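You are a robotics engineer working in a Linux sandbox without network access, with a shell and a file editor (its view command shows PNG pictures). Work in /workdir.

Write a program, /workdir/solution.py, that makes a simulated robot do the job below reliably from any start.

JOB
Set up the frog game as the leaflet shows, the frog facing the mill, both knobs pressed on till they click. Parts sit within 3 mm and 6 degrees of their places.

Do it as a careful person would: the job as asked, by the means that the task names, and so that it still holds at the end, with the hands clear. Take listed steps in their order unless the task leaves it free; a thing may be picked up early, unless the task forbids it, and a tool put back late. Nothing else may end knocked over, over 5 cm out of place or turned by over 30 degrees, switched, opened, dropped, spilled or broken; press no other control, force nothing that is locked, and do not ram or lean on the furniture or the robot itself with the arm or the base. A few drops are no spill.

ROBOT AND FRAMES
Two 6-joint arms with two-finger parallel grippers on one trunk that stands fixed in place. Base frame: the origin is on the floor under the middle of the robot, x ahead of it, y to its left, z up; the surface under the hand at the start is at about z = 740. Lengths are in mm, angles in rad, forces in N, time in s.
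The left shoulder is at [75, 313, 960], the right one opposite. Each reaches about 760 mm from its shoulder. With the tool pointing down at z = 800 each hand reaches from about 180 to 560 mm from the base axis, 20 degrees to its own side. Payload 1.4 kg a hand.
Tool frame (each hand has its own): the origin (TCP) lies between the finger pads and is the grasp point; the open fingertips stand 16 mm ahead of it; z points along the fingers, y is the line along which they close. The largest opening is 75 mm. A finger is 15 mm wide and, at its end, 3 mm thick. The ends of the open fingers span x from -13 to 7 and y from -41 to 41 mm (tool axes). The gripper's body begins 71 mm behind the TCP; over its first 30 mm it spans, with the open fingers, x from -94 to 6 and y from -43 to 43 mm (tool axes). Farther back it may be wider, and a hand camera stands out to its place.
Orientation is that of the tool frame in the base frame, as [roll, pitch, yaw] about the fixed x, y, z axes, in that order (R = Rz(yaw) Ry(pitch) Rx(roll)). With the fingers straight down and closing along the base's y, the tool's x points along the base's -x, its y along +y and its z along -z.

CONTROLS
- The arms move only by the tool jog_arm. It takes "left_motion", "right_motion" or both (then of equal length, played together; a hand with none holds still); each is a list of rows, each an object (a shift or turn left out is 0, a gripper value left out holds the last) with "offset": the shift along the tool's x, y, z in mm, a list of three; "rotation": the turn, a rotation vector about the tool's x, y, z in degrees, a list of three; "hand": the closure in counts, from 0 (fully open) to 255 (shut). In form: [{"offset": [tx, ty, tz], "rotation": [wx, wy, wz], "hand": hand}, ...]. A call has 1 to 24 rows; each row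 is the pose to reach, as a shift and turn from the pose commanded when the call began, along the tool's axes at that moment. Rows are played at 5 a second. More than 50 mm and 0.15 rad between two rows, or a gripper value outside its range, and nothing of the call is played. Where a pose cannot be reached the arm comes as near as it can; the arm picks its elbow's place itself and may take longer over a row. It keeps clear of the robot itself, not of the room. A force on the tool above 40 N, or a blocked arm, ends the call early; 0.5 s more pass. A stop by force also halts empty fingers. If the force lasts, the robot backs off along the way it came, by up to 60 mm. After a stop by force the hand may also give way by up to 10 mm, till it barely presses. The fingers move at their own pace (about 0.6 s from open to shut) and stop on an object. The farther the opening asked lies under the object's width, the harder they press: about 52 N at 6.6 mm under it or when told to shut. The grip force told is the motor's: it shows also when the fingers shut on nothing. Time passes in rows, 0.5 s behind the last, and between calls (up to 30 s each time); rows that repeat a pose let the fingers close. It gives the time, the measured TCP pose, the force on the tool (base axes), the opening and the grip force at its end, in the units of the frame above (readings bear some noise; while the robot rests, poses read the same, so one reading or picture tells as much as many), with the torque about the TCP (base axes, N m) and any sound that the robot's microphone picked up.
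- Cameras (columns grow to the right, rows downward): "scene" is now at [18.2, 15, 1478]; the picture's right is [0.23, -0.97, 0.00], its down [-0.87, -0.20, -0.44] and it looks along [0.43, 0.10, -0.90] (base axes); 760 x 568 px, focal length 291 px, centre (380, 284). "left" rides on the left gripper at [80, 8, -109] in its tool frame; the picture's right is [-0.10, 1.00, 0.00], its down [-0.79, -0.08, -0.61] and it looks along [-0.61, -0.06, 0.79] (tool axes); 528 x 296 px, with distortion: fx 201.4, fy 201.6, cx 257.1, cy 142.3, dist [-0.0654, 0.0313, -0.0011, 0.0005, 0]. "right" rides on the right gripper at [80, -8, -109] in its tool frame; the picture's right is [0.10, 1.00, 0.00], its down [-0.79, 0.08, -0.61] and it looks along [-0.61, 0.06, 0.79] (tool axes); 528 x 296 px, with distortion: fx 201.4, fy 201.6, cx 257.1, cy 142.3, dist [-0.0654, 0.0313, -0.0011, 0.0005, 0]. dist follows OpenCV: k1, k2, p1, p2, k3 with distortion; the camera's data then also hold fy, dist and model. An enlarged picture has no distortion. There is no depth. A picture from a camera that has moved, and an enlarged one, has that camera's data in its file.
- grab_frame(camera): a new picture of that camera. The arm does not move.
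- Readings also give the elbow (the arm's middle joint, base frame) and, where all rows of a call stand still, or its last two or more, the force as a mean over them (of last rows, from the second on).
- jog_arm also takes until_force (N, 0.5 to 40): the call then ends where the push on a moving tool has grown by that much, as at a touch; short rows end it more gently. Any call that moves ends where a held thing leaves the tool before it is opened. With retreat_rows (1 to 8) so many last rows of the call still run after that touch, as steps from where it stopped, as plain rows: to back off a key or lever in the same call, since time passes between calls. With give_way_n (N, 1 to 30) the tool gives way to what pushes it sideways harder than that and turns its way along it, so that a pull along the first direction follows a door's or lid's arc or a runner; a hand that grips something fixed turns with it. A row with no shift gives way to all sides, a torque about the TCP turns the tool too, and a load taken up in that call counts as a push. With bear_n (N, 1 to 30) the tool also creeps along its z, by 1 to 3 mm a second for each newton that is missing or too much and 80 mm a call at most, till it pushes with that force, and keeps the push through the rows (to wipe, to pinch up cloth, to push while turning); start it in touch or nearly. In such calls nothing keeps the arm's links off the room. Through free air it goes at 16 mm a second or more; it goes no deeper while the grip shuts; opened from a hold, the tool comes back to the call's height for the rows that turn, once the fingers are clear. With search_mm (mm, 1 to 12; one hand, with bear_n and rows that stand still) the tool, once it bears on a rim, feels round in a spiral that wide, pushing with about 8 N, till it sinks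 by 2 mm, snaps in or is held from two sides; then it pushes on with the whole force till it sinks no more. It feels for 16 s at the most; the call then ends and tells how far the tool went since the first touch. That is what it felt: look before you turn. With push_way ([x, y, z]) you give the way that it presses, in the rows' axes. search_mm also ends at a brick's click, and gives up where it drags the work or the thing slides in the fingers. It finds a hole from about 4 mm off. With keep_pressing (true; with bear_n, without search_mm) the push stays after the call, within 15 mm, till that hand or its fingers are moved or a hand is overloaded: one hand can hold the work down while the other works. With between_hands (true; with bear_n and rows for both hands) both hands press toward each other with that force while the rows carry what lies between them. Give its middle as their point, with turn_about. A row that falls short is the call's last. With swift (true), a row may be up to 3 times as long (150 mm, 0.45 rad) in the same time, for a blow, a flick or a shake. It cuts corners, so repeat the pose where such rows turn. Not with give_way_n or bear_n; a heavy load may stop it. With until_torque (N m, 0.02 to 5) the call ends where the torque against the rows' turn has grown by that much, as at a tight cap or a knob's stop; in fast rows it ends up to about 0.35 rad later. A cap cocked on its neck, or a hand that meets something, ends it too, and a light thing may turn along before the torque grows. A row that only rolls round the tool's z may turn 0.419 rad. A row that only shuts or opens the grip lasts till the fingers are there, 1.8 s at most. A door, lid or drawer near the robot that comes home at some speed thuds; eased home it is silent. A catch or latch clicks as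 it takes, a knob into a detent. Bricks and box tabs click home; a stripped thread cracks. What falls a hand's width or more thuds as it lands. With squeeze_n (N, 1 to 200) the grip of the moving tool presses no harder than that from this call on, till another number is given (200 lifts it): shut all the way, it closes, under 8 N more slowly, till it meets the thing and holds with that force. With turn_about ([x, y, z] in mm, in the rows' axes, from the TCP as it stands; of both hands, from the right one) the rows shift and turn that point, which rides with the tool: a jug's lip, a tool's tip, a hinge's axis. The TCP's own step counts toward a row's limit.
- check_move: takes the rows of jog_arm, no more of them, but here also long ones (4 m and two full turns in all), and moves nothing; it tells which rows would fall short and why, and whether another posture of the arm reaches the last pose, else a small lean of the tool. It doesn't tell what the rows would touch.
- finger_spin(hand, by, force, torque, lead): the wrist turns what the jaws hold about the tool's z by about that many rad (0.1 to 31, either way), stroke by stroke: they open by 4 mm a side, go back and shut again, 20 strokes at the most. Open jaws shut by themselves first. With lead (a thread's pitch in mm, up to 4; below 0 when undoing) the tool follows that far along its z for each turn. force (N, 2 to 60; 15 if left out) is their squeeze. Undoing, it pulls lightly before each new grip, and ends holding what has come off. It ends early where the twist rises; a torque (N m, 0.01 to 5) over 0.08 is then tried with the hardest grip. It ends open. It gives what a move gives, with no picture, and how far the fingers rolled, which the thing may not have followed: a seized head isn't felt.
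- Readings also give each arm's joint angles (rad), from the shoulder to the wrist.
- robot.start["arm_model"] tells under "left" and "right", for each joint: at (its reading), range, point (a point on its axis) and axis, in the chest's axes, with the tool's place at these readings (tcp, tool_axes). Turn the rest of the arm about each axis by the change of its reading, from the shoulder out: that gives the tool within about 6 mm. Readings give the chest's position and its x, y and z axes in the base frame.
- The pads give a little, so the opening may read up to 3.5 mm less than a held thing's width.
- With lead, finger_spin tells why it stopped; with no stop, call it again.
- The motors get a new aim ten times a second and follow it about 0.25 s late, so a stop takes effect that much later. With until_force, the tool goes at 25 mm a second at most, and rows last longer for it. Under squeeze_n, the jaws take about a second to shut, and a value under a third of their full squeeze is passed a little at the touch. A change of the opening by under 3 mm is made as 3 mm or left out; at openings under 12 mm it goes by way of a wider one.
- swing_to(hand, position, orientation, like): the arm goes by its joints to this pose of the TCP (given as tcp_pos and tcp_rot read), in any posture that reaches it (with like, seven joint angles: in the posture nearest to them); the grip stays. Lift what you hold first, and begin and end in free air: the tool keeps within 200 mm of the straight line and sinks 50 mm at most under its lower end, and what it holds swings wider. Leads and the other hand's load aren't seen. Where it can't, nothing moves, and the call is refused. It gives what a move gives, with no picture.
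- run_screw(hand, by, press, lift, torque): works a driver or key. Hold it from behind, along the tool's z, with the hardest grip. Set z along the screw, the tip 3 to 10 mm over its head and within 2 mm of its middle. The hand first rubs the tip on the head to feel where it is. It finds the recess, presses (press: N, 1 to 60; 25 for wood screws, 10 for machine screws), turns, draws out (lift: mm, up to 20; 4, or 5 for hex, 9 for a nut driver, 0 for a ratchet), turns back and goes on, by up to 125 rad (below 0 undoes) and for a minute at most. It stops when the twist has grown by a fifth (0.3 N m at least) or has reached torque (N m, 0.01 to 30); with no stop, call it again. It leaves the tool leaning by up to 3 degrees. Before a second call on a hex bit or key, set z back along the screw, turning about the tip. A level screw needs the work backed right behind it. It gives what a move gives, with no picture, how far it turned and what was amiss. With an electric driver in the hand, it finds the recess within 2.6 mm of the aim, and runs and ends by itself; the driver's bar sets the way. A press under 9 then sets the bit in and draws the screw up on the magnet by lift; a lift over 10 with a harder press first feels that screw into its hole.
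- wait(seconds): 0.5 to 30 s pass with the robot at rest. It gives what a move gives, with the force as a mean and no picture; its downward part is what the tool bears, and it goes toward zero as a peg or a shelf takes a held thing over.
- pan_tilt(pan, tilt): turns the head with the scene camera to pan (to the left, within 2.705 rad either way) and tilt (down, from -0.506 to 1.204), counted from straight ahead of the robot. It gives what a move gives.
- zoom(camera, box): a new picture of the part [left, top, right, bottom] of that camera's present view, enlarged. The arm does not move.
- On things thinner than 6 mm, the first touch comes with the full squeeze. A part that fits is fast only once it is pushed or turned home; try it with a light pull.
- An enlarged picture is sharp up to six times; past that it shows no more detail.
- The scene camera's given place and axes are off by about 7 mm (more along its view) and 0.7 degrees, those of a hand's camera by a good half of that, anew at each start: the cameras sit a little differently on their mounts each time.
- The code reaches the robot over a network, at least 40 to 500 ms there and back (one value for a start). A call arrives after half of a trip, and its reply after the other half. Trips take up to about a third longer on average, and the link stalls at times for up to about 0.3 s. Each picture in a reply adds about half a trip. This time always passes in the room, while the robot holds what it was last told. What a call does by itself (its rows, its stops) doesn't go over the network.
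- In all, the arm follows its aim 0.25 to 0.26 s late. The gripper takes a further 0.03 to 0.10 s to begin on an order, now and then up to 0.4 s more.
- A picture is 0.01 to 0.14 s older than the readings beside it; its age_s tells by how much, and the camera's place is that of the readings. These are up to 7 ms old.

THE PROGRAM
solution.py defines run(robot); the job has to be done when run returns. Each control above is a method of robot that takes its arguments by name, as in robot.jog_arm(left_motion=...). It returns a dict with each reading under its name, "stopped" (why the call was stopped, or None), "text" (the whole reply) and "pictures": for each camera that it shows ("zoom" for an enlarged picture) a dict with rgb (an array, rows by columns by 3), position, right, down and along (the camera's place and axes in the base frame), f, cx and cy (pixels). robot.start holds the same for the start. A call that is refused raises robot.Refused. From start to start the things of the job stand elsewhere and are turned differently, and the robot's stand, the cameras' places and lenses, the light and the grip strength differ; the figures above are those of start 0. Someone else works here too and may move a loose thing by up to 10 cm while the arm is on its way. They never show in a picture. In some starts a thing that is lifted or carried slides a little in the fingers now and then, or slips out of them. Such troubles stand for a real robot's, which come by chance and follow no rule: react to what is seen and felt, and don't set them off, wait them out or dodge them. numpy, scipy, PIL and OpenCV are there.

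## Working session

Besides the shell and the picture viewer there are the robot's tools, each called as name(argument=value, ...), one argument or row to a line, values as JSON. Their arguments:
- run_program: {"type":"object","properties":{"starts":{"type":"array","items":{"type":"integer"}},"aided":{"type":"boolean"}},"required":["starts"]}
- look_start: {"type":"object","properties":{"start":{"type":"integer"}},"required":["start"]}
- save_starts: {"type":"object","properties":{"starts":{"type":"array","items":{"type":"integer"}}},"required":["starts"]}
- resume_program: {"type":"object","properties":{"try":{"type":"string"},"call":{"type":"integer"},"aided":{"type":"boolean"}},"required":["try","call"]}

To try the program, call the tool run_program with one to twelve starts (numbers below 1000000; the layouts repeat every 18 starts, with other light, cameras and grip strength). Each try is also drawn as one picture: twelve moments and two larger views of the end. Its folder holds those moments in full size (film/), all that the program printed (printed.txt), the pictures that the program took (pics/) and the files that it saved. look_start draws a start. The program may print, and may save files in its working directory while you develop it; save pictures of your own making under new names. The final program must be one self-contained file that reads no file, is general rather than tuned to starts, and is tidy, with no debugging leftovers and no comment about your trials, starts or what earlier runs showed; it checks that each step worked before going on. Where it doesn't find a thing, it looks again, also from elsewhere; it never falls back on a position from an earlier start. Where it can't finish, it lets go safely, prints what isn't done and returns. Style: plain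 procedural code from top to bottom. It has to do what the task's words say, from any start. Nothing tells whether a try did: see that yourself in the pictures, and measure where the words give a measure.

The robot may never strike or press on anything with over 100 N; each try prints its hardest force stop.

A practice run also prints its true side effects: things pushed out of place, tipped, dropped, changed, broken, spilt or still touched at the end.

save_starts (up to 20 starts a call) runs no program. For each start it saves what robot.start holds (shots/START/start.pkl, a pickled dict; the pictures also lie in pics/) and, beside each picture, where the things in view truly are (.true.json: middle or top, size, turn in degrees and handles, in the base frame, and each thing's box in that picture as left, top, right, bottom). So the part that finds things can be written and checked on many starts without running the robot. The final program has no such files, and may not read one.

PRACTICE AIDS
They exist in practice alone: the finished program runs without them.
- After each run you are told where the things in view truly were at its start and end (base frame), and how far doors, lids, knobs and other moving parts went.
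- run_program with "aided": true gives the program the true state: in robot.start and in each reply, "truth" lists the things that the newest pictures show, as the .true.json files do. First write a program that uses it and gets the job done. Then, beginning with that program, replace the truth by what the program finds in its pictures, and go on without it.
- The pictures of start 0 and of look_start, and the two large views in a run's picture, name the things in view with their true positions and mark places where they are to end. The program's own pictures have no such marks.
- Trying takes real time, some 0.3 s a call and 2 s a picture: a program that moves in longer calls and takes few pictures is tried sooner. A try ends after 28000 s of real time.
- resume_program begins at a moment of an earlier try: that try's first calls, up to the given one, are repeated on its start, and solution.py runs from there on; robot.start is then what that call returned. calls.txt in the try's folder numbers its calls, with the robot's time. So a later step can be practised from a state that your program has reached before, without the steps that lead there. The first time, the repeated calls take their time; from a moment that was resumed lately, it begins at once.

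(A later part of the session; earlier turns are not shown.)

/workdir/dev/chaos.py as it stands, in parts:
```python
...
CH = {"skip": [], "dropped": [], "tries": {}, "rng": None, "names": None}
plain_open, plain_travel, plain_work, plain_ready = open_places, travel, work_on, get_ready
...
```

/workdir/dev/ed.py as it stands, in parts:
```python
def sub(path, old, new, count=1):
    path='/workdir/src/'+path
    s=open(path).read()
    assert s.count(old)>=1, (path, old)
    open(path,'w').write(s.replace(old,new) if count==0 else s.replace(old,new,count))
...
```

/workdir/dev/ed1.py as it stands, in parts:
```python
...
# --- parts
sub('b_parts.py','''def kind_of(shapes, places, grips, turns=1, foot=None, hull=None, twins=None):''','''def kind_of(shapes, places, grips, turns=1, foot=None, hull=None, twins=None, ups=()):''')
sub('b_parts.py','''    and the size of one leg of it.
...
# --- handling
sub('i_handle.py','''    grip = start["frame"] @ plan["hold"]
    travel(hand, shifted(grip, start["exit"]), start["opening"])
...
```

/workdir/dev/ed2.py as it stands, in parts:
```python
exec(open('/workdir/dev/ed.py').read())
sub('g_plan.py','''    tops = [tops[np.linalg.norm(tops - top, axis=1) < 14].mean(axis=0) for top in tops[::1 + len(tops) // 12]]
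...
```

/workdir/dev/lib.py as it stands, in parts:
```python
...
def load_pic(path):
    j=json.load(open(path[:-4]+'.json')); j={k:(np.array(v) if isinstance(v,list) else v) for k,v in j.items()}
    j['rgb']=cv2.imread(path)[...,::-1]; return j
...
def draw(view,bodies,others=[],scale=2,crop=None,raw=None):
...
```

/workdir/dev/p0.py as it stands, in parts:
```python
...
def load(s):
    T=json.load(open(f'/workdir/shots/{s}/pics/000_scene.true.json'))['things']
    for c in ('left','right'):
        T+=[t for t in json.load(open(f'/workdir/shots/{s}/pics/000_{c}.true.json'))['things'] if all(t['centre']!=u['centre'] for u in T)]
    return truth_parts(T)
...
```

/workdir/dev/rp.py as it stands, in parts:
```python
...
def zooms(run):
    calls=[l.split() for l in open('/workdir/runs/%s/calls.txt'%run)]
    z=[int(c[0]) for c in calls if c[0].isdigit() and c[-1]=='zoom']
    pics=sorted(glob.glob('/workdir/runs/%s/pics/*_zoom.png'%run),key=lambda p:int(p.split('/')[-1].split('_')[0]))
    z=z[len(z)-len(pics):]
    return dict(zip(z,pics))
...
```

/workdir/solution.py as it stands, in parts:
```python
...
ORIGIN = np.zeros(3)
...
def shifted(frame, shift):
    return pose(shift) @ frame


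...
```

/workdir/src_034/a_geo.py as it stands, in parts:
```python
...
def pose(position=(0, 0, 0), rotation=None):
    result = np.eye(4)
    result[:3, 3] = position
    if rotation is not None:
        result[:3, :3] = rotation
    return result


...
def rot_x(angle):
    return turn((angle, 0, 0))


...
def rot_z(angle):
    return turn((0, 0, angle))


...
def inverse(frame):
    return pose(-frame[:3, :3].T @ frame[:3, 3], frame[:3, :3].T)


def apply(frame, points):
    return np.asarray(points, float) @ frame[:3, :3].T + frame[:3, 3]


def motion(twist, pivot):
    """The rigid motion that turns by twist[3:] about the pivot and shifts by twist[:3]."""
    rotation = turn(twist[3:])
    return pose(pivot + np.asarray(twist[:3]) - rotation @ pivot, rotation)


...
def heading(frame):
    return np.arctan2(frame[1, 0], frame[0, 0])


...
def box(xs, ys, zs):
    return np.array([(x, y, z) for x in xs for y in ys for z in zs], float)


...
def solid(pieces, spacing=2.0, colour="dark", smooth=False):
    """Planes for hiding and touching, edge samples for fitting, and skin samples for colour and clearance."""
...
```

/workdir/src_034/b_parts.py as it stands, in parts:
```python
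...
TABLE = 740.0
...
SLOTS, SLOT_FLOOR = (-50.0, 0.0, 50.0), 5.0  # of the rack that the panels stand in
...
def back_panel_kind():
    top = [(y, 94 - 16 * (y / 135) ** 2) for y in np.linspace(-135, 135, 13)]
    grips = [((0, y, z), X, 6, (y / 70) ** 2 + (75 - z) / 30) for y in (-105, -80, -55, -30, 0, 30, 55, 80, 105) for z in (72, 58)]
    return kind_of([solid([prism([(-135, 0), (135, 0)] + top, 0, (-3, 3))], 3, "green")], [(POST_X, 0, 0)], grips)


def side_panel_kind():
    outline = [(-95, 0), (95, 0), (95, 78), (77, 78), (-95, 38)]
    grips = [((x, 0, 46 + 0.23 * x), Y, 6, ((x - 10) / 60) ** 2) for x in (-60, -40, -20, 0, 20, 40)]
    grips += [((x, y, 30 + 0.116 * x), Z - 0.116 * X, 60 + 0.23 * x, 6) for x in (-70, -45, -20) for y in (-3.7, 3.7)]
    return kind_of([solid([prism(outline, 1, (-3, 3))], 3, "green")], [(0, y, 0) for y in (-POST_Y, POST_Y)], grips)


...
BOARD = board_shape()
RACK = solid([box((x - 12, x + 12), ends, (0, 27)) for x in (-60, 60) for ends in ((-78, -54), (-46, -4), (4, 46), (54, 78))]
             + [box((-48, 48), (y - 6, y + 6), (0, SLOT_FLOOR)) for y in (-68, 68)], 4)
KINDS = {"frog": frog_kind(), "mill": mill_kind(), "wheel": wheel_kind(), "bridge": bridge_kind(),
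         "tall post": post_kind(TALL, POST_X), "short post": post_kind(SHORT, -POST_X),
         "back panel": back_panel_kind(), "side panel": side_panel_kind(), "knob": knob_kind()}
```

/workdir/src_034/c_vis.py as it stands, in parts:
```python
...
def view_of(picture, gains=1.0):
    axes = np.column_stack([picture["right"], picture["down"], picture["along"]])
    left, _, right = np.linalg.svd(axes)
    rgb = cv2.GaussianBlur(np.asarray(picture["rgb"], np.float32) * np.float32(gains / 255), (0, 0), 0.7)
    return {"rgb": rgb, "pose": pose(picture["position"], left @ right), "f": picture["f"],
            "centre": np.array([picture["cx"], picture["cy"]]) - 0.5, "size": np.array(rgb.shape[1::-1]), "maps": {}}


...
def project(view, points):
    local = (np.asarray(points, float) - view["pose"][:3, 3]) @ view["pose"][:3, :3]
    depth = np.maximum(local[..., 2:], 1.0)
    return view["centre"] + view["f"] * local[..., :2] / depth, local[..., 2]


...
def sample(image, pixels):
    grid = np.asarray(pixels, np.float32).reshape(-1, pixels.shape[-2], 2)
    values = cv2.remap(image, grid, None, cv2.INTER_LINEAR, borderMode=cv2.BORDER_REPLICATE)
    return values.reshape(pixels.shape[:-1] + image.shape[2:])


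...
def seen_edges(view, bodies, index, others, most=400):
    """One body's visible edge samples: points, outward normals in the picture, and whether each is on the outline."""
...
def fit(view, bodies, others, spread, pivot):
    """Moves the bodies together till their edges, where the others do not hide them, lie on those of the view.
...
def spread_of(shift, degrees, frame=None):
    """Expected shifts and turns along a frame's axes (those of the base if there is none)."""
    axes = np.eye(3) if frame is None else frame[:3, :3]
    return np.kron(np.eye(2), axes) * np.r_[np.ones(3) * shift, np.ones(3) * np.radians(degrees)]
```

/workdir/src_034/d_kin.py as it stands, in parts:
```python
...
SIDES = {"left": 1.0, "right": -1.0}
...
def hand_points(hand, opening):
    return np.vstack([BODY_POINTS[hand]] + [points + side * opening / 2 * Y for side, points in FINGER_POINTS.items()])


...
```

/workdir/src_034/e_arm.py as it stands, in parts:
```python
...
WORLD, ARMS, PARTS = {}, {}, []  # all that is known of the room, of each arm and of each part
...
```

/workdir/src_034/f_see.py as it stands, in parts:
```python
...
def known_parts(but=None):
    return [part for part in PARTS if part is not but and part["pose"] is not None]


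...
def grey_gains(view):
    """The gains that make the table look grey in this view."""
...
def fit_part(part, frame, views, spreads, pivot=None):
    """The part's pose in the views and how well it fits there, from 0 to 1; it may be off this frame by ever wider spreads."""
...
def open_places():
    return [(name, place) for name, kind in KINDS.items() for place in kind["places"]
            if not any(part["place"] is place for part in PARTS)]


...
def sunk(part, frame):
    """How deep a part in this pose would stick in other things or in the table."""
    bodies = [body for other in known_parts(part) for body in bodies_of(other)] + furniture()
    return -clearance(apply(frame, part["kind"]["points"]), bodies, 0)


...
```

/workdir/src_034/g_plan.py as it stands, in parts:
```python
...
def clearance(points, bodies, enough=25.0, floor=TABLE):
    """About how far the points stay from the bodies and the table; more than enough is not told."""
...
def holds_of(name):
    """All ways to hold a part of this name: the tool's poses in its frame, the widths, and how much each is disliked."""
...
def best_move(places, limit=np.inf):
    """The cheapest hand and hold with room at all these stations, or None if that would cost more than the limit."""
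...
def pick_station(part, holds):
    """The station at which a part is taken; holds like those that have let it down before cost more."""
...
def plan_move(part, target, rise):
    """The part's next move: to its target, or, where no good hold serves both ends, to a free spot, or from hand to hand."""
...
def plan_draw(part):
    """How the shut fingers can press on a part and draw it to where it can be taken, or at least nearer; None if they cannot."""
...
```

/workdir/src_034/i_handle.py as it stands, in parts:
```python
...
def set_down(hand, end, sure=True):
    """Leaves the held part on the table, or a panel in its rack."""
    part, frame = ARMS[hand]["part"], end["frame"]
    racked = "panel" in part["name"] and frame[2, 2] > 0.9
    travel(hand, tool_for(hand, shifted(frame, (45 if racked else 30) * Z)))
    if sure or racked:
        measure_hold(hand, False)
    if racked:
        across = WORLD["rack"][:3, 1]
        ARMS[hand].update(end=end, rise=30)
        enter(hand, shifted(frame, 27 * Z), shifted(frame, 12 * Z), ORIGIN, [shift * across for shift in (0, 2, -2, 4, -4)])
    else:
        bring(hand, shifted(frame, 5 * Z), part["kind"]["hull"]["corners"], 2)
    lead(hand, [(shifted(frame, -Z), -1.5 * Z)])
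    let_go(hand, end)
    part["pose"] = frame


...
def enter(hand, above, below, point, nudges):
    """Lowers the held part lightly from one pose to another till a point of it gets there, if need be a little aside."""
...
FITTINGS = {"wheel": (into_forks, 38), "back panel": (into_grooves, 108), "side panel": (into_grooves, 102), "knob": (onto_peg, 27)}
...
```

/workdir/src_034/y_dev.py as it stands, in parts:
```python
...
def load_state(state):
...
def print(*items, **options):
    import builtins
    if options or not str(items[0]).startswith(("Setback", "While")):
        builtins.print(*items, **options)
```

```bash
cd /workdir; cat > dev/q1.py <<'E'
# plan feasibility for fallen panels: q1.py part(0/1) [draw]
exec(open('/workdir/dev/rp.py').read())
def log(*a): pass
cases=[(f,i,None) for f,i,n in pickle.load(open('/workdir/dev/panel_cases.pkl','rb'))]
base=[c for c in cases if '56/state_476' in c[0]][0]
for x in (500,545,580):
    for lean in (37,-25):
        for flip in (0,np.pi): cases.append((base[0],base[1],(x,lean,flip)))
for k,(f,i,syn) in enumerate(cases):
    if k%2!=int(sys.argv[1]): continue
    load_state(pickle.load(open(f,'rb'))); part=PARTS[i]; part['tried']=[]; part['put off']=1
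    if syn:
        x,lean,flip=syn; b=WORLD['board'][1,3]+162; r=WORLD['rack'][1,3]-78
        y=r-1 if lean>0 else r-17
        part['pose']=pose((x+WORLD['rack'][0,3]-540,y,742),rot_x(np.radians(lean))@rot_z(flip))
    name=part['name']; place=[p for n,p in open_places() if n==name][0]; t=time.time()
    plan=plan_move(part,WORLD['board']@place,FITTINGS[name][1]); t=time.time()-t
    st=pick_station(part,holds_of(name)); pick=best_move([st])
    d=None if plan else plan_draw(part)
    print('%2d'%k,syn and (syn[0],syn[1],int(syn[2])) or f[23:-4],name[:4],part['pose'][2,:3].round(1),'pick',pick and round(pick['cost']),'plan',plan and (plan['hand'][0],round(plan['cost']),'F'*plan['final']+'H'*('takings' in plan)),'draw' if d else '','%.0fs'%t,flush=True)
E
export OMP_NUM_THREADS=1 OPENBLAS_NUM_THREADS=1; (python dev/q1.py 0 > /tmp/q0.txt 2>&1 & python dev/q1.py 1 > /tmp/q1.txt 2>&1; wait); sort -n /tmp/q0.txt /tmp/q1.txt | tee /tmp/q_old.txt | cut -c1-120
```

```text
 0 48/state_632 side [ 0.5  0.9 -0. ] pick 6 plan ('l', 8, 'FH')  3s
 1 49/state_422 side [0.  1.  0.2] pick None plan None  2s
 2 50/state_550 side [-0. -1.  0.] pick None plan None  1s
 3 51/state_352 back [-0.9  0.1  0.5] pick None plan None  8s
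 4 51/state_572 side [0. 0. 1.] pick 0 plan ('l', 4, 'F')  0s
 5 52/state_553 side [-0.  1.  0.] pick None plan None draw 1s
 6 53/state_298 back [-1.  -0.1 -0. ] pick None plan None  3s
 7 53/state_385 side [-0.2 -1.   0. ] pick None plan None  2s
 8 53/state_534 side [-0.5  0.   0.9] pick 1 plan ('l', 4, 'F')  0s
 9 54/state_604 side [-0.  1.  0.] pick None plan None  1s
10 54/state_640 side [-0. -1.  0.] pick None plan None  1s
11 55/state_327 back [0. 0. 1.] pick 1 plan ('r', 4, 'F')  0s
12 55/state_471 side [-0.  -0.9  0.4] pick None plan None  2s
13 56/state_476 side [-0.  -0.9  0.5] pick None plan None  2s
14 56/state_557 side [-0.1  1.   0.3] pick None plan None  1s
15 57/state_648 side [ 0. -1.  0.] pick 13 plan ('l', 13, 'FH')  1s
16 57/state_773 side [0. 0. 1.] pick 0 plan ('r', 1, '')  2s
17 58/state_294 back [-0.9  0.2 -0.3] pick None plan None draw 3s
18 59/state_293 back [-0.9 -0.3  0. ] pick None plan None draw 2s
19 (500, 37, 0) side [0.  0.6 0.8] pick 5 plan ('r', 5, 'F')  0s
20 (500, 37, 3) side [ 0.  -0.6  0.8] pick 7 plan ('l', 7, '')  3s
21 (500, -25, 0) side [ 0.  -0.4  0.9] pick 0 plan ('l', 5, 'F')  0s
22 (500, -25, 3) side [-0.   0.4  0.9] pick 1 plan ('l', 1, '')  4s
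23 (545, 37, 0) side [0.  0.6 0.8] pick 5 plan ('l', 6, '')  0s
24 (545, 37, 3) side [ 0.  -0.6  0.8] pick 5 plan ('l', 6, '')  3s
25 (545, -25, 0) side [ 0.  -0.4  0.9] pick 0 plan ('l', 3, 'F')  0s
26 (545, -25, 3) side [-0.   0.4  0.9] pick 0 plan ('l', 1, '')  3s
27 (580, 37, 0) side [0.  0.6 0.8] pick 7 plan ('l', 8, '')  0s
28 (580, 37, 3) side [ 0.  -0.6  0.8] pick 5 plan ('r', 5, 'FH')  1s
29 (580, -25, 0) side [ 0.  -0.4  0.9] pick 1 plan ('l', 3, 'F')  0s
30 (580, -25, 3) side [-0.   0.4  0.9] pick 0 plan ('l', 1, '')  3s
```

```bash
cd /workdir; cat > dev/q2.py <<'E'
exec(open('/workdir/dev/rp.py').read())
def log(*a): pass
run='034_start85'; Zs=zooms(run)
s=pickle.load(open('/workdir/runs/029_start56/state_476.pkl','rb')); load_state(s)
part=[p for p in PARTS if p['name']=='side panel' and p['pose'] is not None and p['pose'][2,2]<0.9][0]
for p in PARTS:
    if p['name']=='side panel' and p is not part: p.update(place=KINDS['side panel']['places'][0]); p['pose']=WORLD['board']@p['place']
part['pose']=None
def V(c,cam='scene'):
    p=load_pic(Zs[c]); return dict(view_of(p,grey_gains(view_of(load_pic(Zs[740])))),camera=cam)
v=V(739); F=WORLD['board']
for sp in (spread_of(12,1.5),spread_of(3,0.7),spread_of(2,0.5)):
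    tw,_,sh,_=fit(v,[(BOARD,F)],[],sp,F[:3,3]); F=motion(tw,F[:3,3])@F
print('board',F[:3,3],sh); E=WORLD['board']@inverse(F)
v=V(741); v['pose']=E@v['pose']; best=[]
for lean in (25,35,45):
  for yaw in (-0.15,0):
    G=pose((545+WORLD['rack'][0,3]-540,WORLD['rack'][1,3]-85,742),rot_z(yaw)@rot_x(np.radians(lean)))
    G,sh=fit_part(part,G,[v],[spread_of((8,8,1),(6,1,6))]*2); best.append((sh,G)); print(round(sh,2),G[:3,3].round(),G[2,:3].round(2),round(np.degrees(heading(G))),'sunk',round(sunk(part,G),1))
part.update(pose=max(best,key=lambda b:b[0])[1],unsure=False); print(WORLD['board'][:3,3],WORLD['rack'][:3,3])
s['parts']=[{k:(p[k] if k in p else x) for k,x in q.items()} | {'place':q['place']} for p,q in zip(PARTS,s['parts'])]
print([k for k in s['parts'][0]], [q['place'] for q in s['parts'] if q['name']=='side panel'])
pickle.dump(part['pose'],open('/workdir/dev/pose85.pkl','wb'))
part['tried']=[];part['put off']=1
st=pick_station(part,holds_of('side panel')); print(np.isfinite(st['least']).sum(1)); m=best_move([st]); print(m and (m['cost'],m['hand'],m['hold'][:3,3]))
place=KINDS['side panel']['places'][1]; plan=plan_move(part,WORLD['board']@place,102); print(plan and (plan['cost'],plan['hand'],plan['final']))
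E
python dev/q2.py 2>&1 | tail -14 | cut -c1-200
```

```text
board [375.95 -20.24 782.05] 0.6487758345243183
0.78 [531. 168. 747.] [-0.03  0.65  0.76] -12 sunk 0
0.62 [542. 165. 748.] [-0.03  0.65  0.76] -12 sunk 0
0.92 [531. 169. 743.] [0.02 0.64 0.77] -13 sunk 0.6
0.8 [534. 168. 744.] [-0.02  0.65  0.76] -12 sunk 0
0.92 [534. 170. 739.] [0.03 0.64 0.77] -13 sunk 5.1
0.92 [534. 170. 739.] [0.02 0.64 0.77] -13 sunk 4.9
[376.82 -15.45 774.  ] [546.37 260.41 740.  ]
['name', 'pose', 'place', 'unsure', 'chosen', 'put off', 'clicked', 'tried'] [None, None]
[222 222]
(np.float64(6.601497813438396), 'left', array([36.75,  0.  , 58.27]))
(np.float64(6.918701832278376), 'left', True)
```

```bash
cd /workdir; cat > dev/q3.py <<'E'
# why no pick: best clearance among reachable holds, and which body limits
exec(open('/workdir/dev/rp.py').read())
def log(*a): pass
cases=pickle.load(open('/workdir/dev/panel_cases.pkl','rb'))
for k in map(int,sys.argv[1:]):
    f,i,n=cases[k]; load_state(pickle.load(open(f,'rb'))); part=PARTS[i]; part['tried']=[]
    holds=holds_of(n); st=pick_station(part,holds); out=[]
    names=[p['name'] for p in known_parts(part)]+['board','rack','plate','x','x','x']
    for s,h in zip(*np.nonzero(np.isfinite(st['least']))):
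        T=st['frames'][st['costs'][s,h].argmin()]@holds['tools'][h]; pts=apply(T,hand_points(list(SIDES)[s],min(75,holds['widths'][h]+12)))
        c=[clearance(pts,[b],12,0) for b in st['bodies']]; tb=pts[:,2].min()-TABLE+1.5
        out.append((round(min(min(c),tb),1),'table' if tb<min(c) else names[int(np.argmin(c))],'lr'[s],round(holds['widths'][h]),holds['tools'][h][:3,3].round().tolist()))
    out.sort(key=lambda o:-o[0]); print(k,n[:4],part['pose'][:3,3].round(),part['pose'][2,:3].round(2),'x axis',part['pose'][:3,0].round(1),'sunk %.0f'%sunk(part,part['pose']),len(out),out[:2])
E
python dev/q3.py 1 2 5 7 9 10 12 13 14 3 6 17 18 2>&1 | sed 's/np.float64//g' | cut -c1-230
```

```text
1 side [535. 217. 736.] [0.02 0.97 0.25] x axis [ 1. -0.  0.] sunk 9 1 [((-6.6), 'table', 'l', 55, [-21.0, 15.0, 28.0])]
2 side [496. 199. 762.] [-0.01 -1.    0.04] x axis [ 1.  -0.2 -0. ] sunk 7 145 [((-2.7), 'side panel', 'l', 50, [-48.0, -6.0, 24.0]), ((-2.8), 'side panel', 'l', 44, [-70.0, -15.0, 22.0])]
5 side [592. 148. 745.] [-0.03  1.    0.01] x axis [ 0.7 -0.7 -0. ] sunk 1 18 [((2.0), 'tall post', 'l', 50, [-51.0, 13.0, 24.0]), ((2.0), 'tall post', 'l', 55, [-26.0, 13.0, 27.0])]
7 side [624. 251. 761.] [-0.2  -0.98  0.05] x axis [ 1.   0.2 -0.2] sunk 5 99 [((-1.3), 'side panel', 'l', 44, [-76.0, -13.0, 21.0]), ((-1.8), 'side panel', 'l', 44, [-80.0, -8.0, 21.0])]
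9 side [631.  38. 740.] [-0.    1.    0.01] x axis [-1. -0. -0.] sunk 3 0 []
10 side [508. 261. 765.] [-0.   -1.    0.01] x axis [ 0.9  0.4 -0. ] sunk 5 147 [((-1.9), 'rack', 'l', 44, [-72.0, -15.0, 22.0]), ((-2.1), 'rack', 'l', 44, [-73.0, -14.0, 21.0])]
12 side [534. 132. 745.] [-0.04 -0.91  0.41] x axis [ 1.  -0.1 -0. ] sunk 4 273 [((-2.7), 'side panel', 'l', 6, [-7.0, 0.0, 55.0]), ((-2.8), 'side panel', 'l', 6, [-4.0, 0.0, 48.0])]
13 side [525. 145. 742.] [-0.   -0.86  0.51] x axis [ 1. -0. -0.] sunk 3 275 [((-1.5), 'side panel', 'l', 6, [-70.0, 0.0, 38.0]), ((-2.2), 'side panel', 'l', 6, [-64.0, 0.0, 33.0])]
14 side [501. 101. 731.] [-0.13  0.95  0.27] x axis [-1.  -0.2 -0.1] sunk 24 5 [((-4.9), 'table', 'l', 44, [-66.0, 14.0, 22.0]), ((-5.5), 'table', 'l', 44, [-64.0, 13.0, 23.0])]
3 back [482. 316. 763.] [-0.86  0.05  0.5 ] x axis [ 0.2 -0.5 -0.9] sunk 4 1000 [((5.5), 'side panel', 'r', 6, [0.0, -37.0, 81.0]), ((5.5), 'side panel', 'r', 6, [-0.0, 37.0, 81.0])]
6 back [453. 278. 762.] [-0.99 -0.13 -0.03] x axis [ 0.1  0.  -1. ] sunk 5 0 []
17 back [427. 252. 793.] [-0.93  0.18 -0.32] x axis [ 0.2  0.3 -0.9] sunk 3 396 [((2.3), 'table', 'l', 6, [0.0, -60.0, 48.0]), ((2.3), 'table', 'l', 6, [-0.0, 60.0, 48.0])]
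18 back [453. 269. 784.] [-0.95 -0.33  0.01] x axis [ 0.2 -0.2 -0.9] sunk 2 166 [((-2.5), 'side panel', 'r', 6, [0.0, -88.0, 50.0]), ((-2.5), 'side panel', 'r', 6, [-0.0, 88.0, 50.0])]
```

```bash
cd /workdir; cat > dev/q4.py <<'E'
exec(open('/workdir/dev/rp.py').read())
def log(*a): pass
def rack(h,w=12,L=78): return solid([box((x - w, x + w), ends, (0, h)) for x in (-60, 60) for ends in ((-L, -54), (-46, -4), (4, 46), (54, L))]
             + [box((-60+w, 60-w), (y - 6, y + 6), (0, SLOT_FLOOR)) for y in (-68, 68)], 2, 'pale')
for run,call in (('029_start54','640'),('029_start57','773')):
    load_state(pickle.load(open('/workdir/runs/%s/state_%s.pkl'%(run,call),'rb')))
    print(run,WORLD['rack'][:3,3],WORLD['board'][:3,3])
run='034_start85'; Zs=zooms(run)
load_state(pickle.load(open('/workdir/runs/029_start56/state_476.pkl','rb')))
g=grey_gains(view_of(load_pic(Zs[740])))
V=lambda c: dict(view_of(load_pic(Zs[c]),g),camera='scene')
v=V(739); F=WORLD['board']
for sp in (spread_of(12,1.5),spread_of(3,0.7),spread_of(2,0.5)):
    tw,_,sh,_=fit(v,[(BOARD,F)],[],sp,F[:3,3]); F=motion(tw,F[:3,3])@F
E=WORLD['board']@inverse(F); v=V(741); v['pose']=E@v['pose']; ims=[]
for h in (18,20,22,24,27):
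    R=WORLD['rack']; S=rack(h)
    for sp in (spread_of((8,8,2),(0.3,0.3,2)),spread_of((2,2,2),(0.3,0.3,1))):
        tw,_,sh,_=fit(v,[(S,R)],[],sp,R[:3,3]); R=motion(tw,R[:3,3])@R
    print(h,round(sh,2),R[:3,3])
    if h in (22,27): ims.append(draw(v,[(S,R)],scale=2))
cv2.imwrite('/workdir/dev/m.png',np.hstack([cv2.resize(i,(700,int(i.shape[0]*700/i.shape[1]))) for i in ims]))
E
sed -n '/^def draw/,/^def /p' dev/lib.py | tail -8; python dev/q4.py 2>&1 | tail -8; cat dev/chaos.py
```

```text
        if not len(P): continue
        U=(project(view,P)[0]+.5)*scale-.5; allp.append(U)
        for u,oo in zip(U,o): cv2.circle(im,(int(u[0]*16),int(u[1]*16)),12,(255,255,0) if oo else (255,0,255),-1,cv2.LINE_AA,4)
    if crop and allp:
        U=np.vstack(allp); c=(U.min(0)+U.max(0))/2
        im=cv2.getRectSubPix(im,crop,(float(int(c[0])),float(int(c[1]))))
    return im
def sheet(ims,cols,path='/workdir/dev/m.png',w=None):
029_start54 [521.72 263.15 740.  ] [375.47 -13.06 774.  ]
029_start57 [530.1  249.47 740.  ] [376.55 -27.66 774.  ]
18 0.68 [533.07 263.38 742.44]
20 0.69 [530.81 262.55 743.27]
22 0.65 [531.96 263.31 740.09]
24 0.65 [530.55 262.3  739.75]
27 0.62 [532.32 263.31 734.45]


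# ---- dev only: drop parts on purpose
CH = {"skip": [], "dropped": [], "tries": {}, "rng": None, "names": None}
plain_open, plain_travel, plain_work, plain_ready = open_places, travel, work_on, get_ready
SETS = __SETS__


def get_ready(robot):
    plain_ready(robot)
    CH["rng"] = np.random.default_rng(int(abs(robot.start["left_tcp_pos"][0] * 10 + robot.start["right_tcp_pos"][1] * 1000)) + __SEED__)
    CH["names"] = SETS[CH["rng"].integers(len(SETS))]
    log("CHAOS set", CH["names"])


def open_places():
    return [(n, p) for n, p in plain_open() if (CH["names"] is None or n in CH["names"] or "." + n in CH["names"]) and not any(p is q for q in CH["skip"])]


def work_on(name, place):
    key = name + str(place[:2, 3])
    CH["tries"][key] = CH["tries"].get(key, 0) + 1
    if CH["tries"][key] >= __MOST__:
        CH["skip"].append(place)
        log("GIVEN UP", name)
        return
    plain_work(name, place)


def travel(hand, tool, opening=None):
    part = ARMS[hand]["part"]
    if not part or part["name"] not in CH["names"] or any(part is p for p in CH["dropped"]):
        return plain_travel(hand, tool, opening)
    CH["dropped"].append(part)
    way = route(hand, joints_at(hand, tool), ARMS[hand]["opening"])
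    if not way:
        return plain_travel(hand, tool, opening)
    ARMS[hand].update(sag=np.zeros(6), watching=False)
    rows = paced(hand, way, 30)[:CH["rng"].integers(2, 10)]
    play({hand: rows})
    log("CHAOS drop", part["name"], len(rows), part["pose"][:3, 3])
    try:
        play({hand: [ARMS[hand]["aim"]] * 2}, min(WIDEST, ARMS[hand]["opening"] + 12))
        move(hand, [shifted(tool_at(hand), 30 * Z)])
    finally:
        set_fingers(hand, 0)
    raise Setback("CHAOS: the held thing left the tool")


plain_restore = restore


def restore(robot):
    if not plain_restore(robot):
        return False
    CH.update(names=SETS[int(DEV["resumed"][2])], rng=np.random.default_rng(1), dropped=list(PARTS))
    return True
```

View /workdir/dev/m.png

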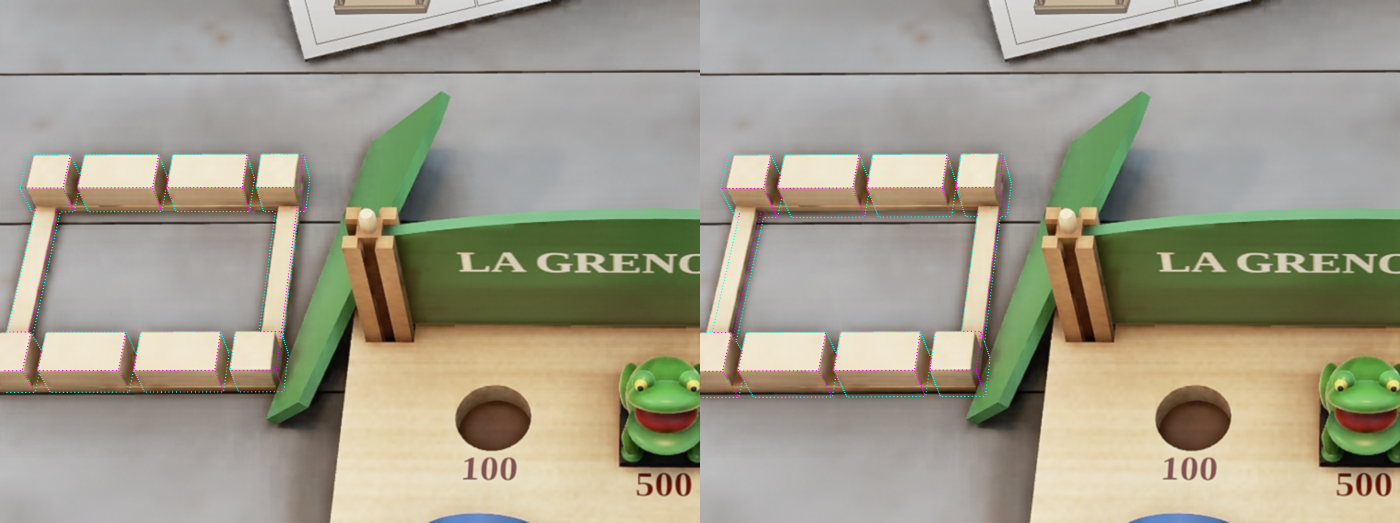

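```bash
cd /workdir; cat > dev/q5.py <<'E'
exec(open('/workdir/dev/rp.py').read())
def log(*a): pass
def rack(h,w,L,X0,g,rw,ry,rh): return solid([box((x - w, x + w), ends, (0, h)) for x in (-X0, X0) for ends in ((-L, -50-g), (-50+g, -g), (g, 50-g), (50+g, L))]
             + [box((-X0+w, X0-w), (y - rw, y + rw), (0, rh)) for y in (-ry, ry)], 2, 'none')
run='034_start85'; Zs=zooms(run)
load_state(pickle.load(open('/workdir/runs/029_start56/state_476.pkl','rb')))
g=grey_gains(view_of(load_pic(Zs[740])))
V=lambda c: dict(view_of(load_pic(Zs[c]),g),camera='scene')
v=V(739); F=WORLD['board']
for sp in (spread_of(12,1.5),spread_of(3,0.7),spread_of(2,0.5)):
    tw,_,sh,_=fit(v,[(BOARD,F)],[],sp,F[:3,3]); F=motion(tw,F[:3,3])@F
E=WORLD['board']@inverse(F); v=V(741); v['pose']=E@v['pose']
from scipy.optimize import minimize
lum=cv2.GaussianBlur(v['rgb'],(0,0),0.8); gx,gy=[cv2.Sobel(lum,-1,*o,scale=1/8) for o in ((1,0),(0,1))]
def score(p):
    S=rack(*p[3:]); R=pose((p[0],p[1],740),rot_z(p[2]/100)); P,n,o=seen_edges(v,[(S,R)],0,[],900); U=project(v,P)[0]
    return -np.mean(np.minimum(np.linalg.norm(sample(gx,U)*n[:,:1]+sample(gy,U)*n[:,1:],axis=1),0.08))
p=np.array([532,263,0,21,11,75,60,3.6,6,69,5.]); best=score(p)
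for step in (1,1,0.5,0.5,0.25):
    for k in range(len(p)):
        for d in (-2,-1,1,2):
            q=p.copy(); q[k]+=d*step; s=score(q)
            if s<best: best,p=s,q
print(p,best); S=rack(*p[3:]); R=pose((p[0],p[1],740),rot_z(p[2]/100))
im=draw(v,[(S,R)],scale=3,crop=(1000,900)); cv2.imwrite('/workdir/dev/m.png',cv2.resize(im,(750,675)))
E
python dev/q5.py 2>&1 | tail -3
```

```text
[532.25 263.     0.    21.5   11.5   74.5   60.25   3.85   5.    69.     5.25] -0.06824693794739499
```

View /workdir/dev/m.png

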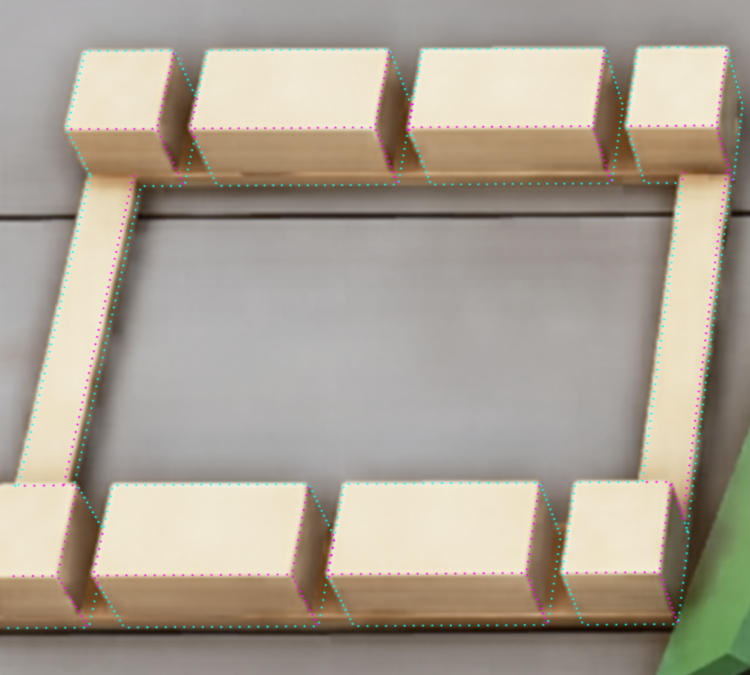

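```bash
cd /workdir; python - <<'E'
exec(open('/workdir/dev/ed.py').read())
sub('b_parts.py','''RACK = solid([box((x - 12, x + 12), ends, (0, 27)) for x in (-60, 60) for ends in ((-78, -54), (-46, -4), (4, 46), (54, 78))]
             + [box((-48, 48), (y - 6, y + 6), (0, SLOT_FLOOR)) for y in (-68, 68)], 4)''','''RACK = solid([box((x - 12, x + 12), ends, (0, 22)) for x in (-60, 60) for ends in ((-75, -54), (-46, -4), (4, 46), (54, 75))]
             + [box((-48, 48), (y - 5, y + 5), (0, SLOT_FLOOR)) for y in (-70, 70)], 4)''')
sub('i_handle.py','enter(hand, shifted(frame, 27 * Z), shifted(frame, 12 * Z), ORIGIN','enter(hand, shifted(frame, 22 * Z), shifted(frame, 7 * Z), ORIGIN')
sub('b_parts.py','''for z in (72, 58)]
''','''for z in (72, 58)]
    grips += [((0, y, z), X, 6, 6) for y, z in itertools.product((-122, 122), (12, 40, 68))]
    grips += [((0, y, 12), X, 6, 6) for y in (-80, -30, 30, 80)]
''')
sub('b_parts.py','''    grips += [((x, y, 30 + 0.116 * x), Z - 0.116 * X, 60 + 0.23 * x, 6) for x in (-70, -45, -20) for y in (-3.7, 3.7)]
''','''    grips += [((x, 0, z), Y, 6, 3) for x, z in ((62, 64), (82, 66), (83, 40), (82, 12), (45, 12), (0, 12), (-45, 12), (-82, 20))]
    grips += [((x, y, 30 + 0.116 * x), Z - 0.116 * X, 60 + 0.23 * x, 6) for x in (-85, -70, -45, -20, 5) for y in (-3.7, 3.7)]
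''')
E
export OMP_NUM_THREADS=1 OPENBLAS_NUM_THREADS=1; (python dev/q1.py 0 > /tmp/q0.txt 2>&1 & python dev/q1.py 1 > /tmp/q1.txt 2>&1; wait); sort -n /tmp/q0.txt /tmp/q1.txt | head -22 | cut -c1-120
```

```text
 0 48/state_632 side [ 0.5  0.9 -0. ] pick 6 plan ('l', 6, 'FH')  5s
 1 49/state_422 side [0.  1.  0.2] pick None plan None draw 4s
 2 50/state_550 side [-0. -1.  0.] pick 8 plan ('l', 8, 'FH')  1s
 3 51/state_352 back [-0.9  0.1  0.5] pick None plan None draw 12s
 4 51/state_572 side [0. 0. 1.] pick 0 plan ('l', 4, 'F')  0s
 5 52/state_553 side [-0.  1.  0.] pick 14 plan ('l', 14, 'FH')  1s
 6 53/state_298 back [-1.  -0.1 -0. ] pick None plan None draw 5s
 7 53/state_385 side [-0.2 -1.   0. ] pick None plan None draw 2s
 8 53/state_534 side [-0.5  0.   0.9] pick 1 plan ('l', 4, 'F')  0s
 9 54/state_604 side [-0.  1.  0.] pick None plan None  1s
10 54/state_640 side [-0. -1.  0.] pick 9 plan ('l', 9, 'FH')  1s
11 55/state_327 back [0. 0. 1.] pick 1 plan ('r', 4, 'F')  0s
12 55/state_471 side [-0.  -0.9  0.4] pick None plan None draw 4s
13 56/state_476 side [-0.  -0.9  0.5] pick None plan None draw 4s
14 56/state_557 side [-0.1  1.   0.3] pick None plan None  2s
15 57/state_648 side [ 0. -1.  0.] pick 13 plan ('l', 13, 'FH')  1s
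16 57/state_773 side [0. 0. 1.] pick 0 plan ('r', 1, '')  2s
17 58/state_294 back [-0.9  0.2 -0.3] pick 7 plan ('l', 7, 'FH')  2s
18 59/state_293 back [-0.9 -0.3  0. ] pick 9 plan ('r', 9, 'FH')  1s
19 (500, 37, 0) side [0.  0.6 0.8] pick 5 plan ('r', 5, 'F')  0s
20 (500, 37, 3) side [ 0.  -0.6  0.8] pick 7 plan ('r', 7, 'FH')  2s
21 (500, -25, 0) side [ 0.  -0.4  0.9] pick 0 plan ('l', 5, 'F')  0s
```

```bash
cd /workdir; python - <<'E'
s=open('dev/chaos.py').read()
s=s.replace('''    log("CHAOS set", CH["names"])''','''    CH["nth"] = int(CH["rng"].integers(3)) if ONE else None
    log("CHAOS set", CH["names"], CH["nth"])''')
s=s.replace('''    CH["dropped"].append(part)
''','''    CH["dropped"].append(part)
    if CH.get("nth") not in (None, len(CH["dropped"]) - 1):
        return plain_travel(hand, tool, opening)
''')
s=s.replace('SETS = __SETS__','SETS = __SETS__\nONE = True')
open('dev/chaos.py','w').write(s)
E
sed -n '/^def restore/,/^def /p' src/y_dev.py | head -12; cat dev/resume.txt 2>/dev/null | tail -2
sh dev/buildc.sh "[['.tall post','.short post','back panel','side panel']]" 5 12
```

```text
def restore(robot):
    if robot.start.get("time", 0) < 1 and "left_tcp_pos" in robot.start:
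        return False
    lines = [line.split() for line in open("/workdir/dev/resume.txt") if line.strip()]
    DEV["resumed"] = min(lines, key=lambda line: abs(float(line[0]) - robot.start["time"]))
    load_state(pickle.load(open(DEV["resumed"][1], "rb")))
    WORLD["robot"] = robot
    return True


def run(robot):
885.6 /workdir/dev/states/030_start67_702.pkl 0
976.3 /workdir/dev/states/030_start66_559.pkl 0
2776 solution.py
```

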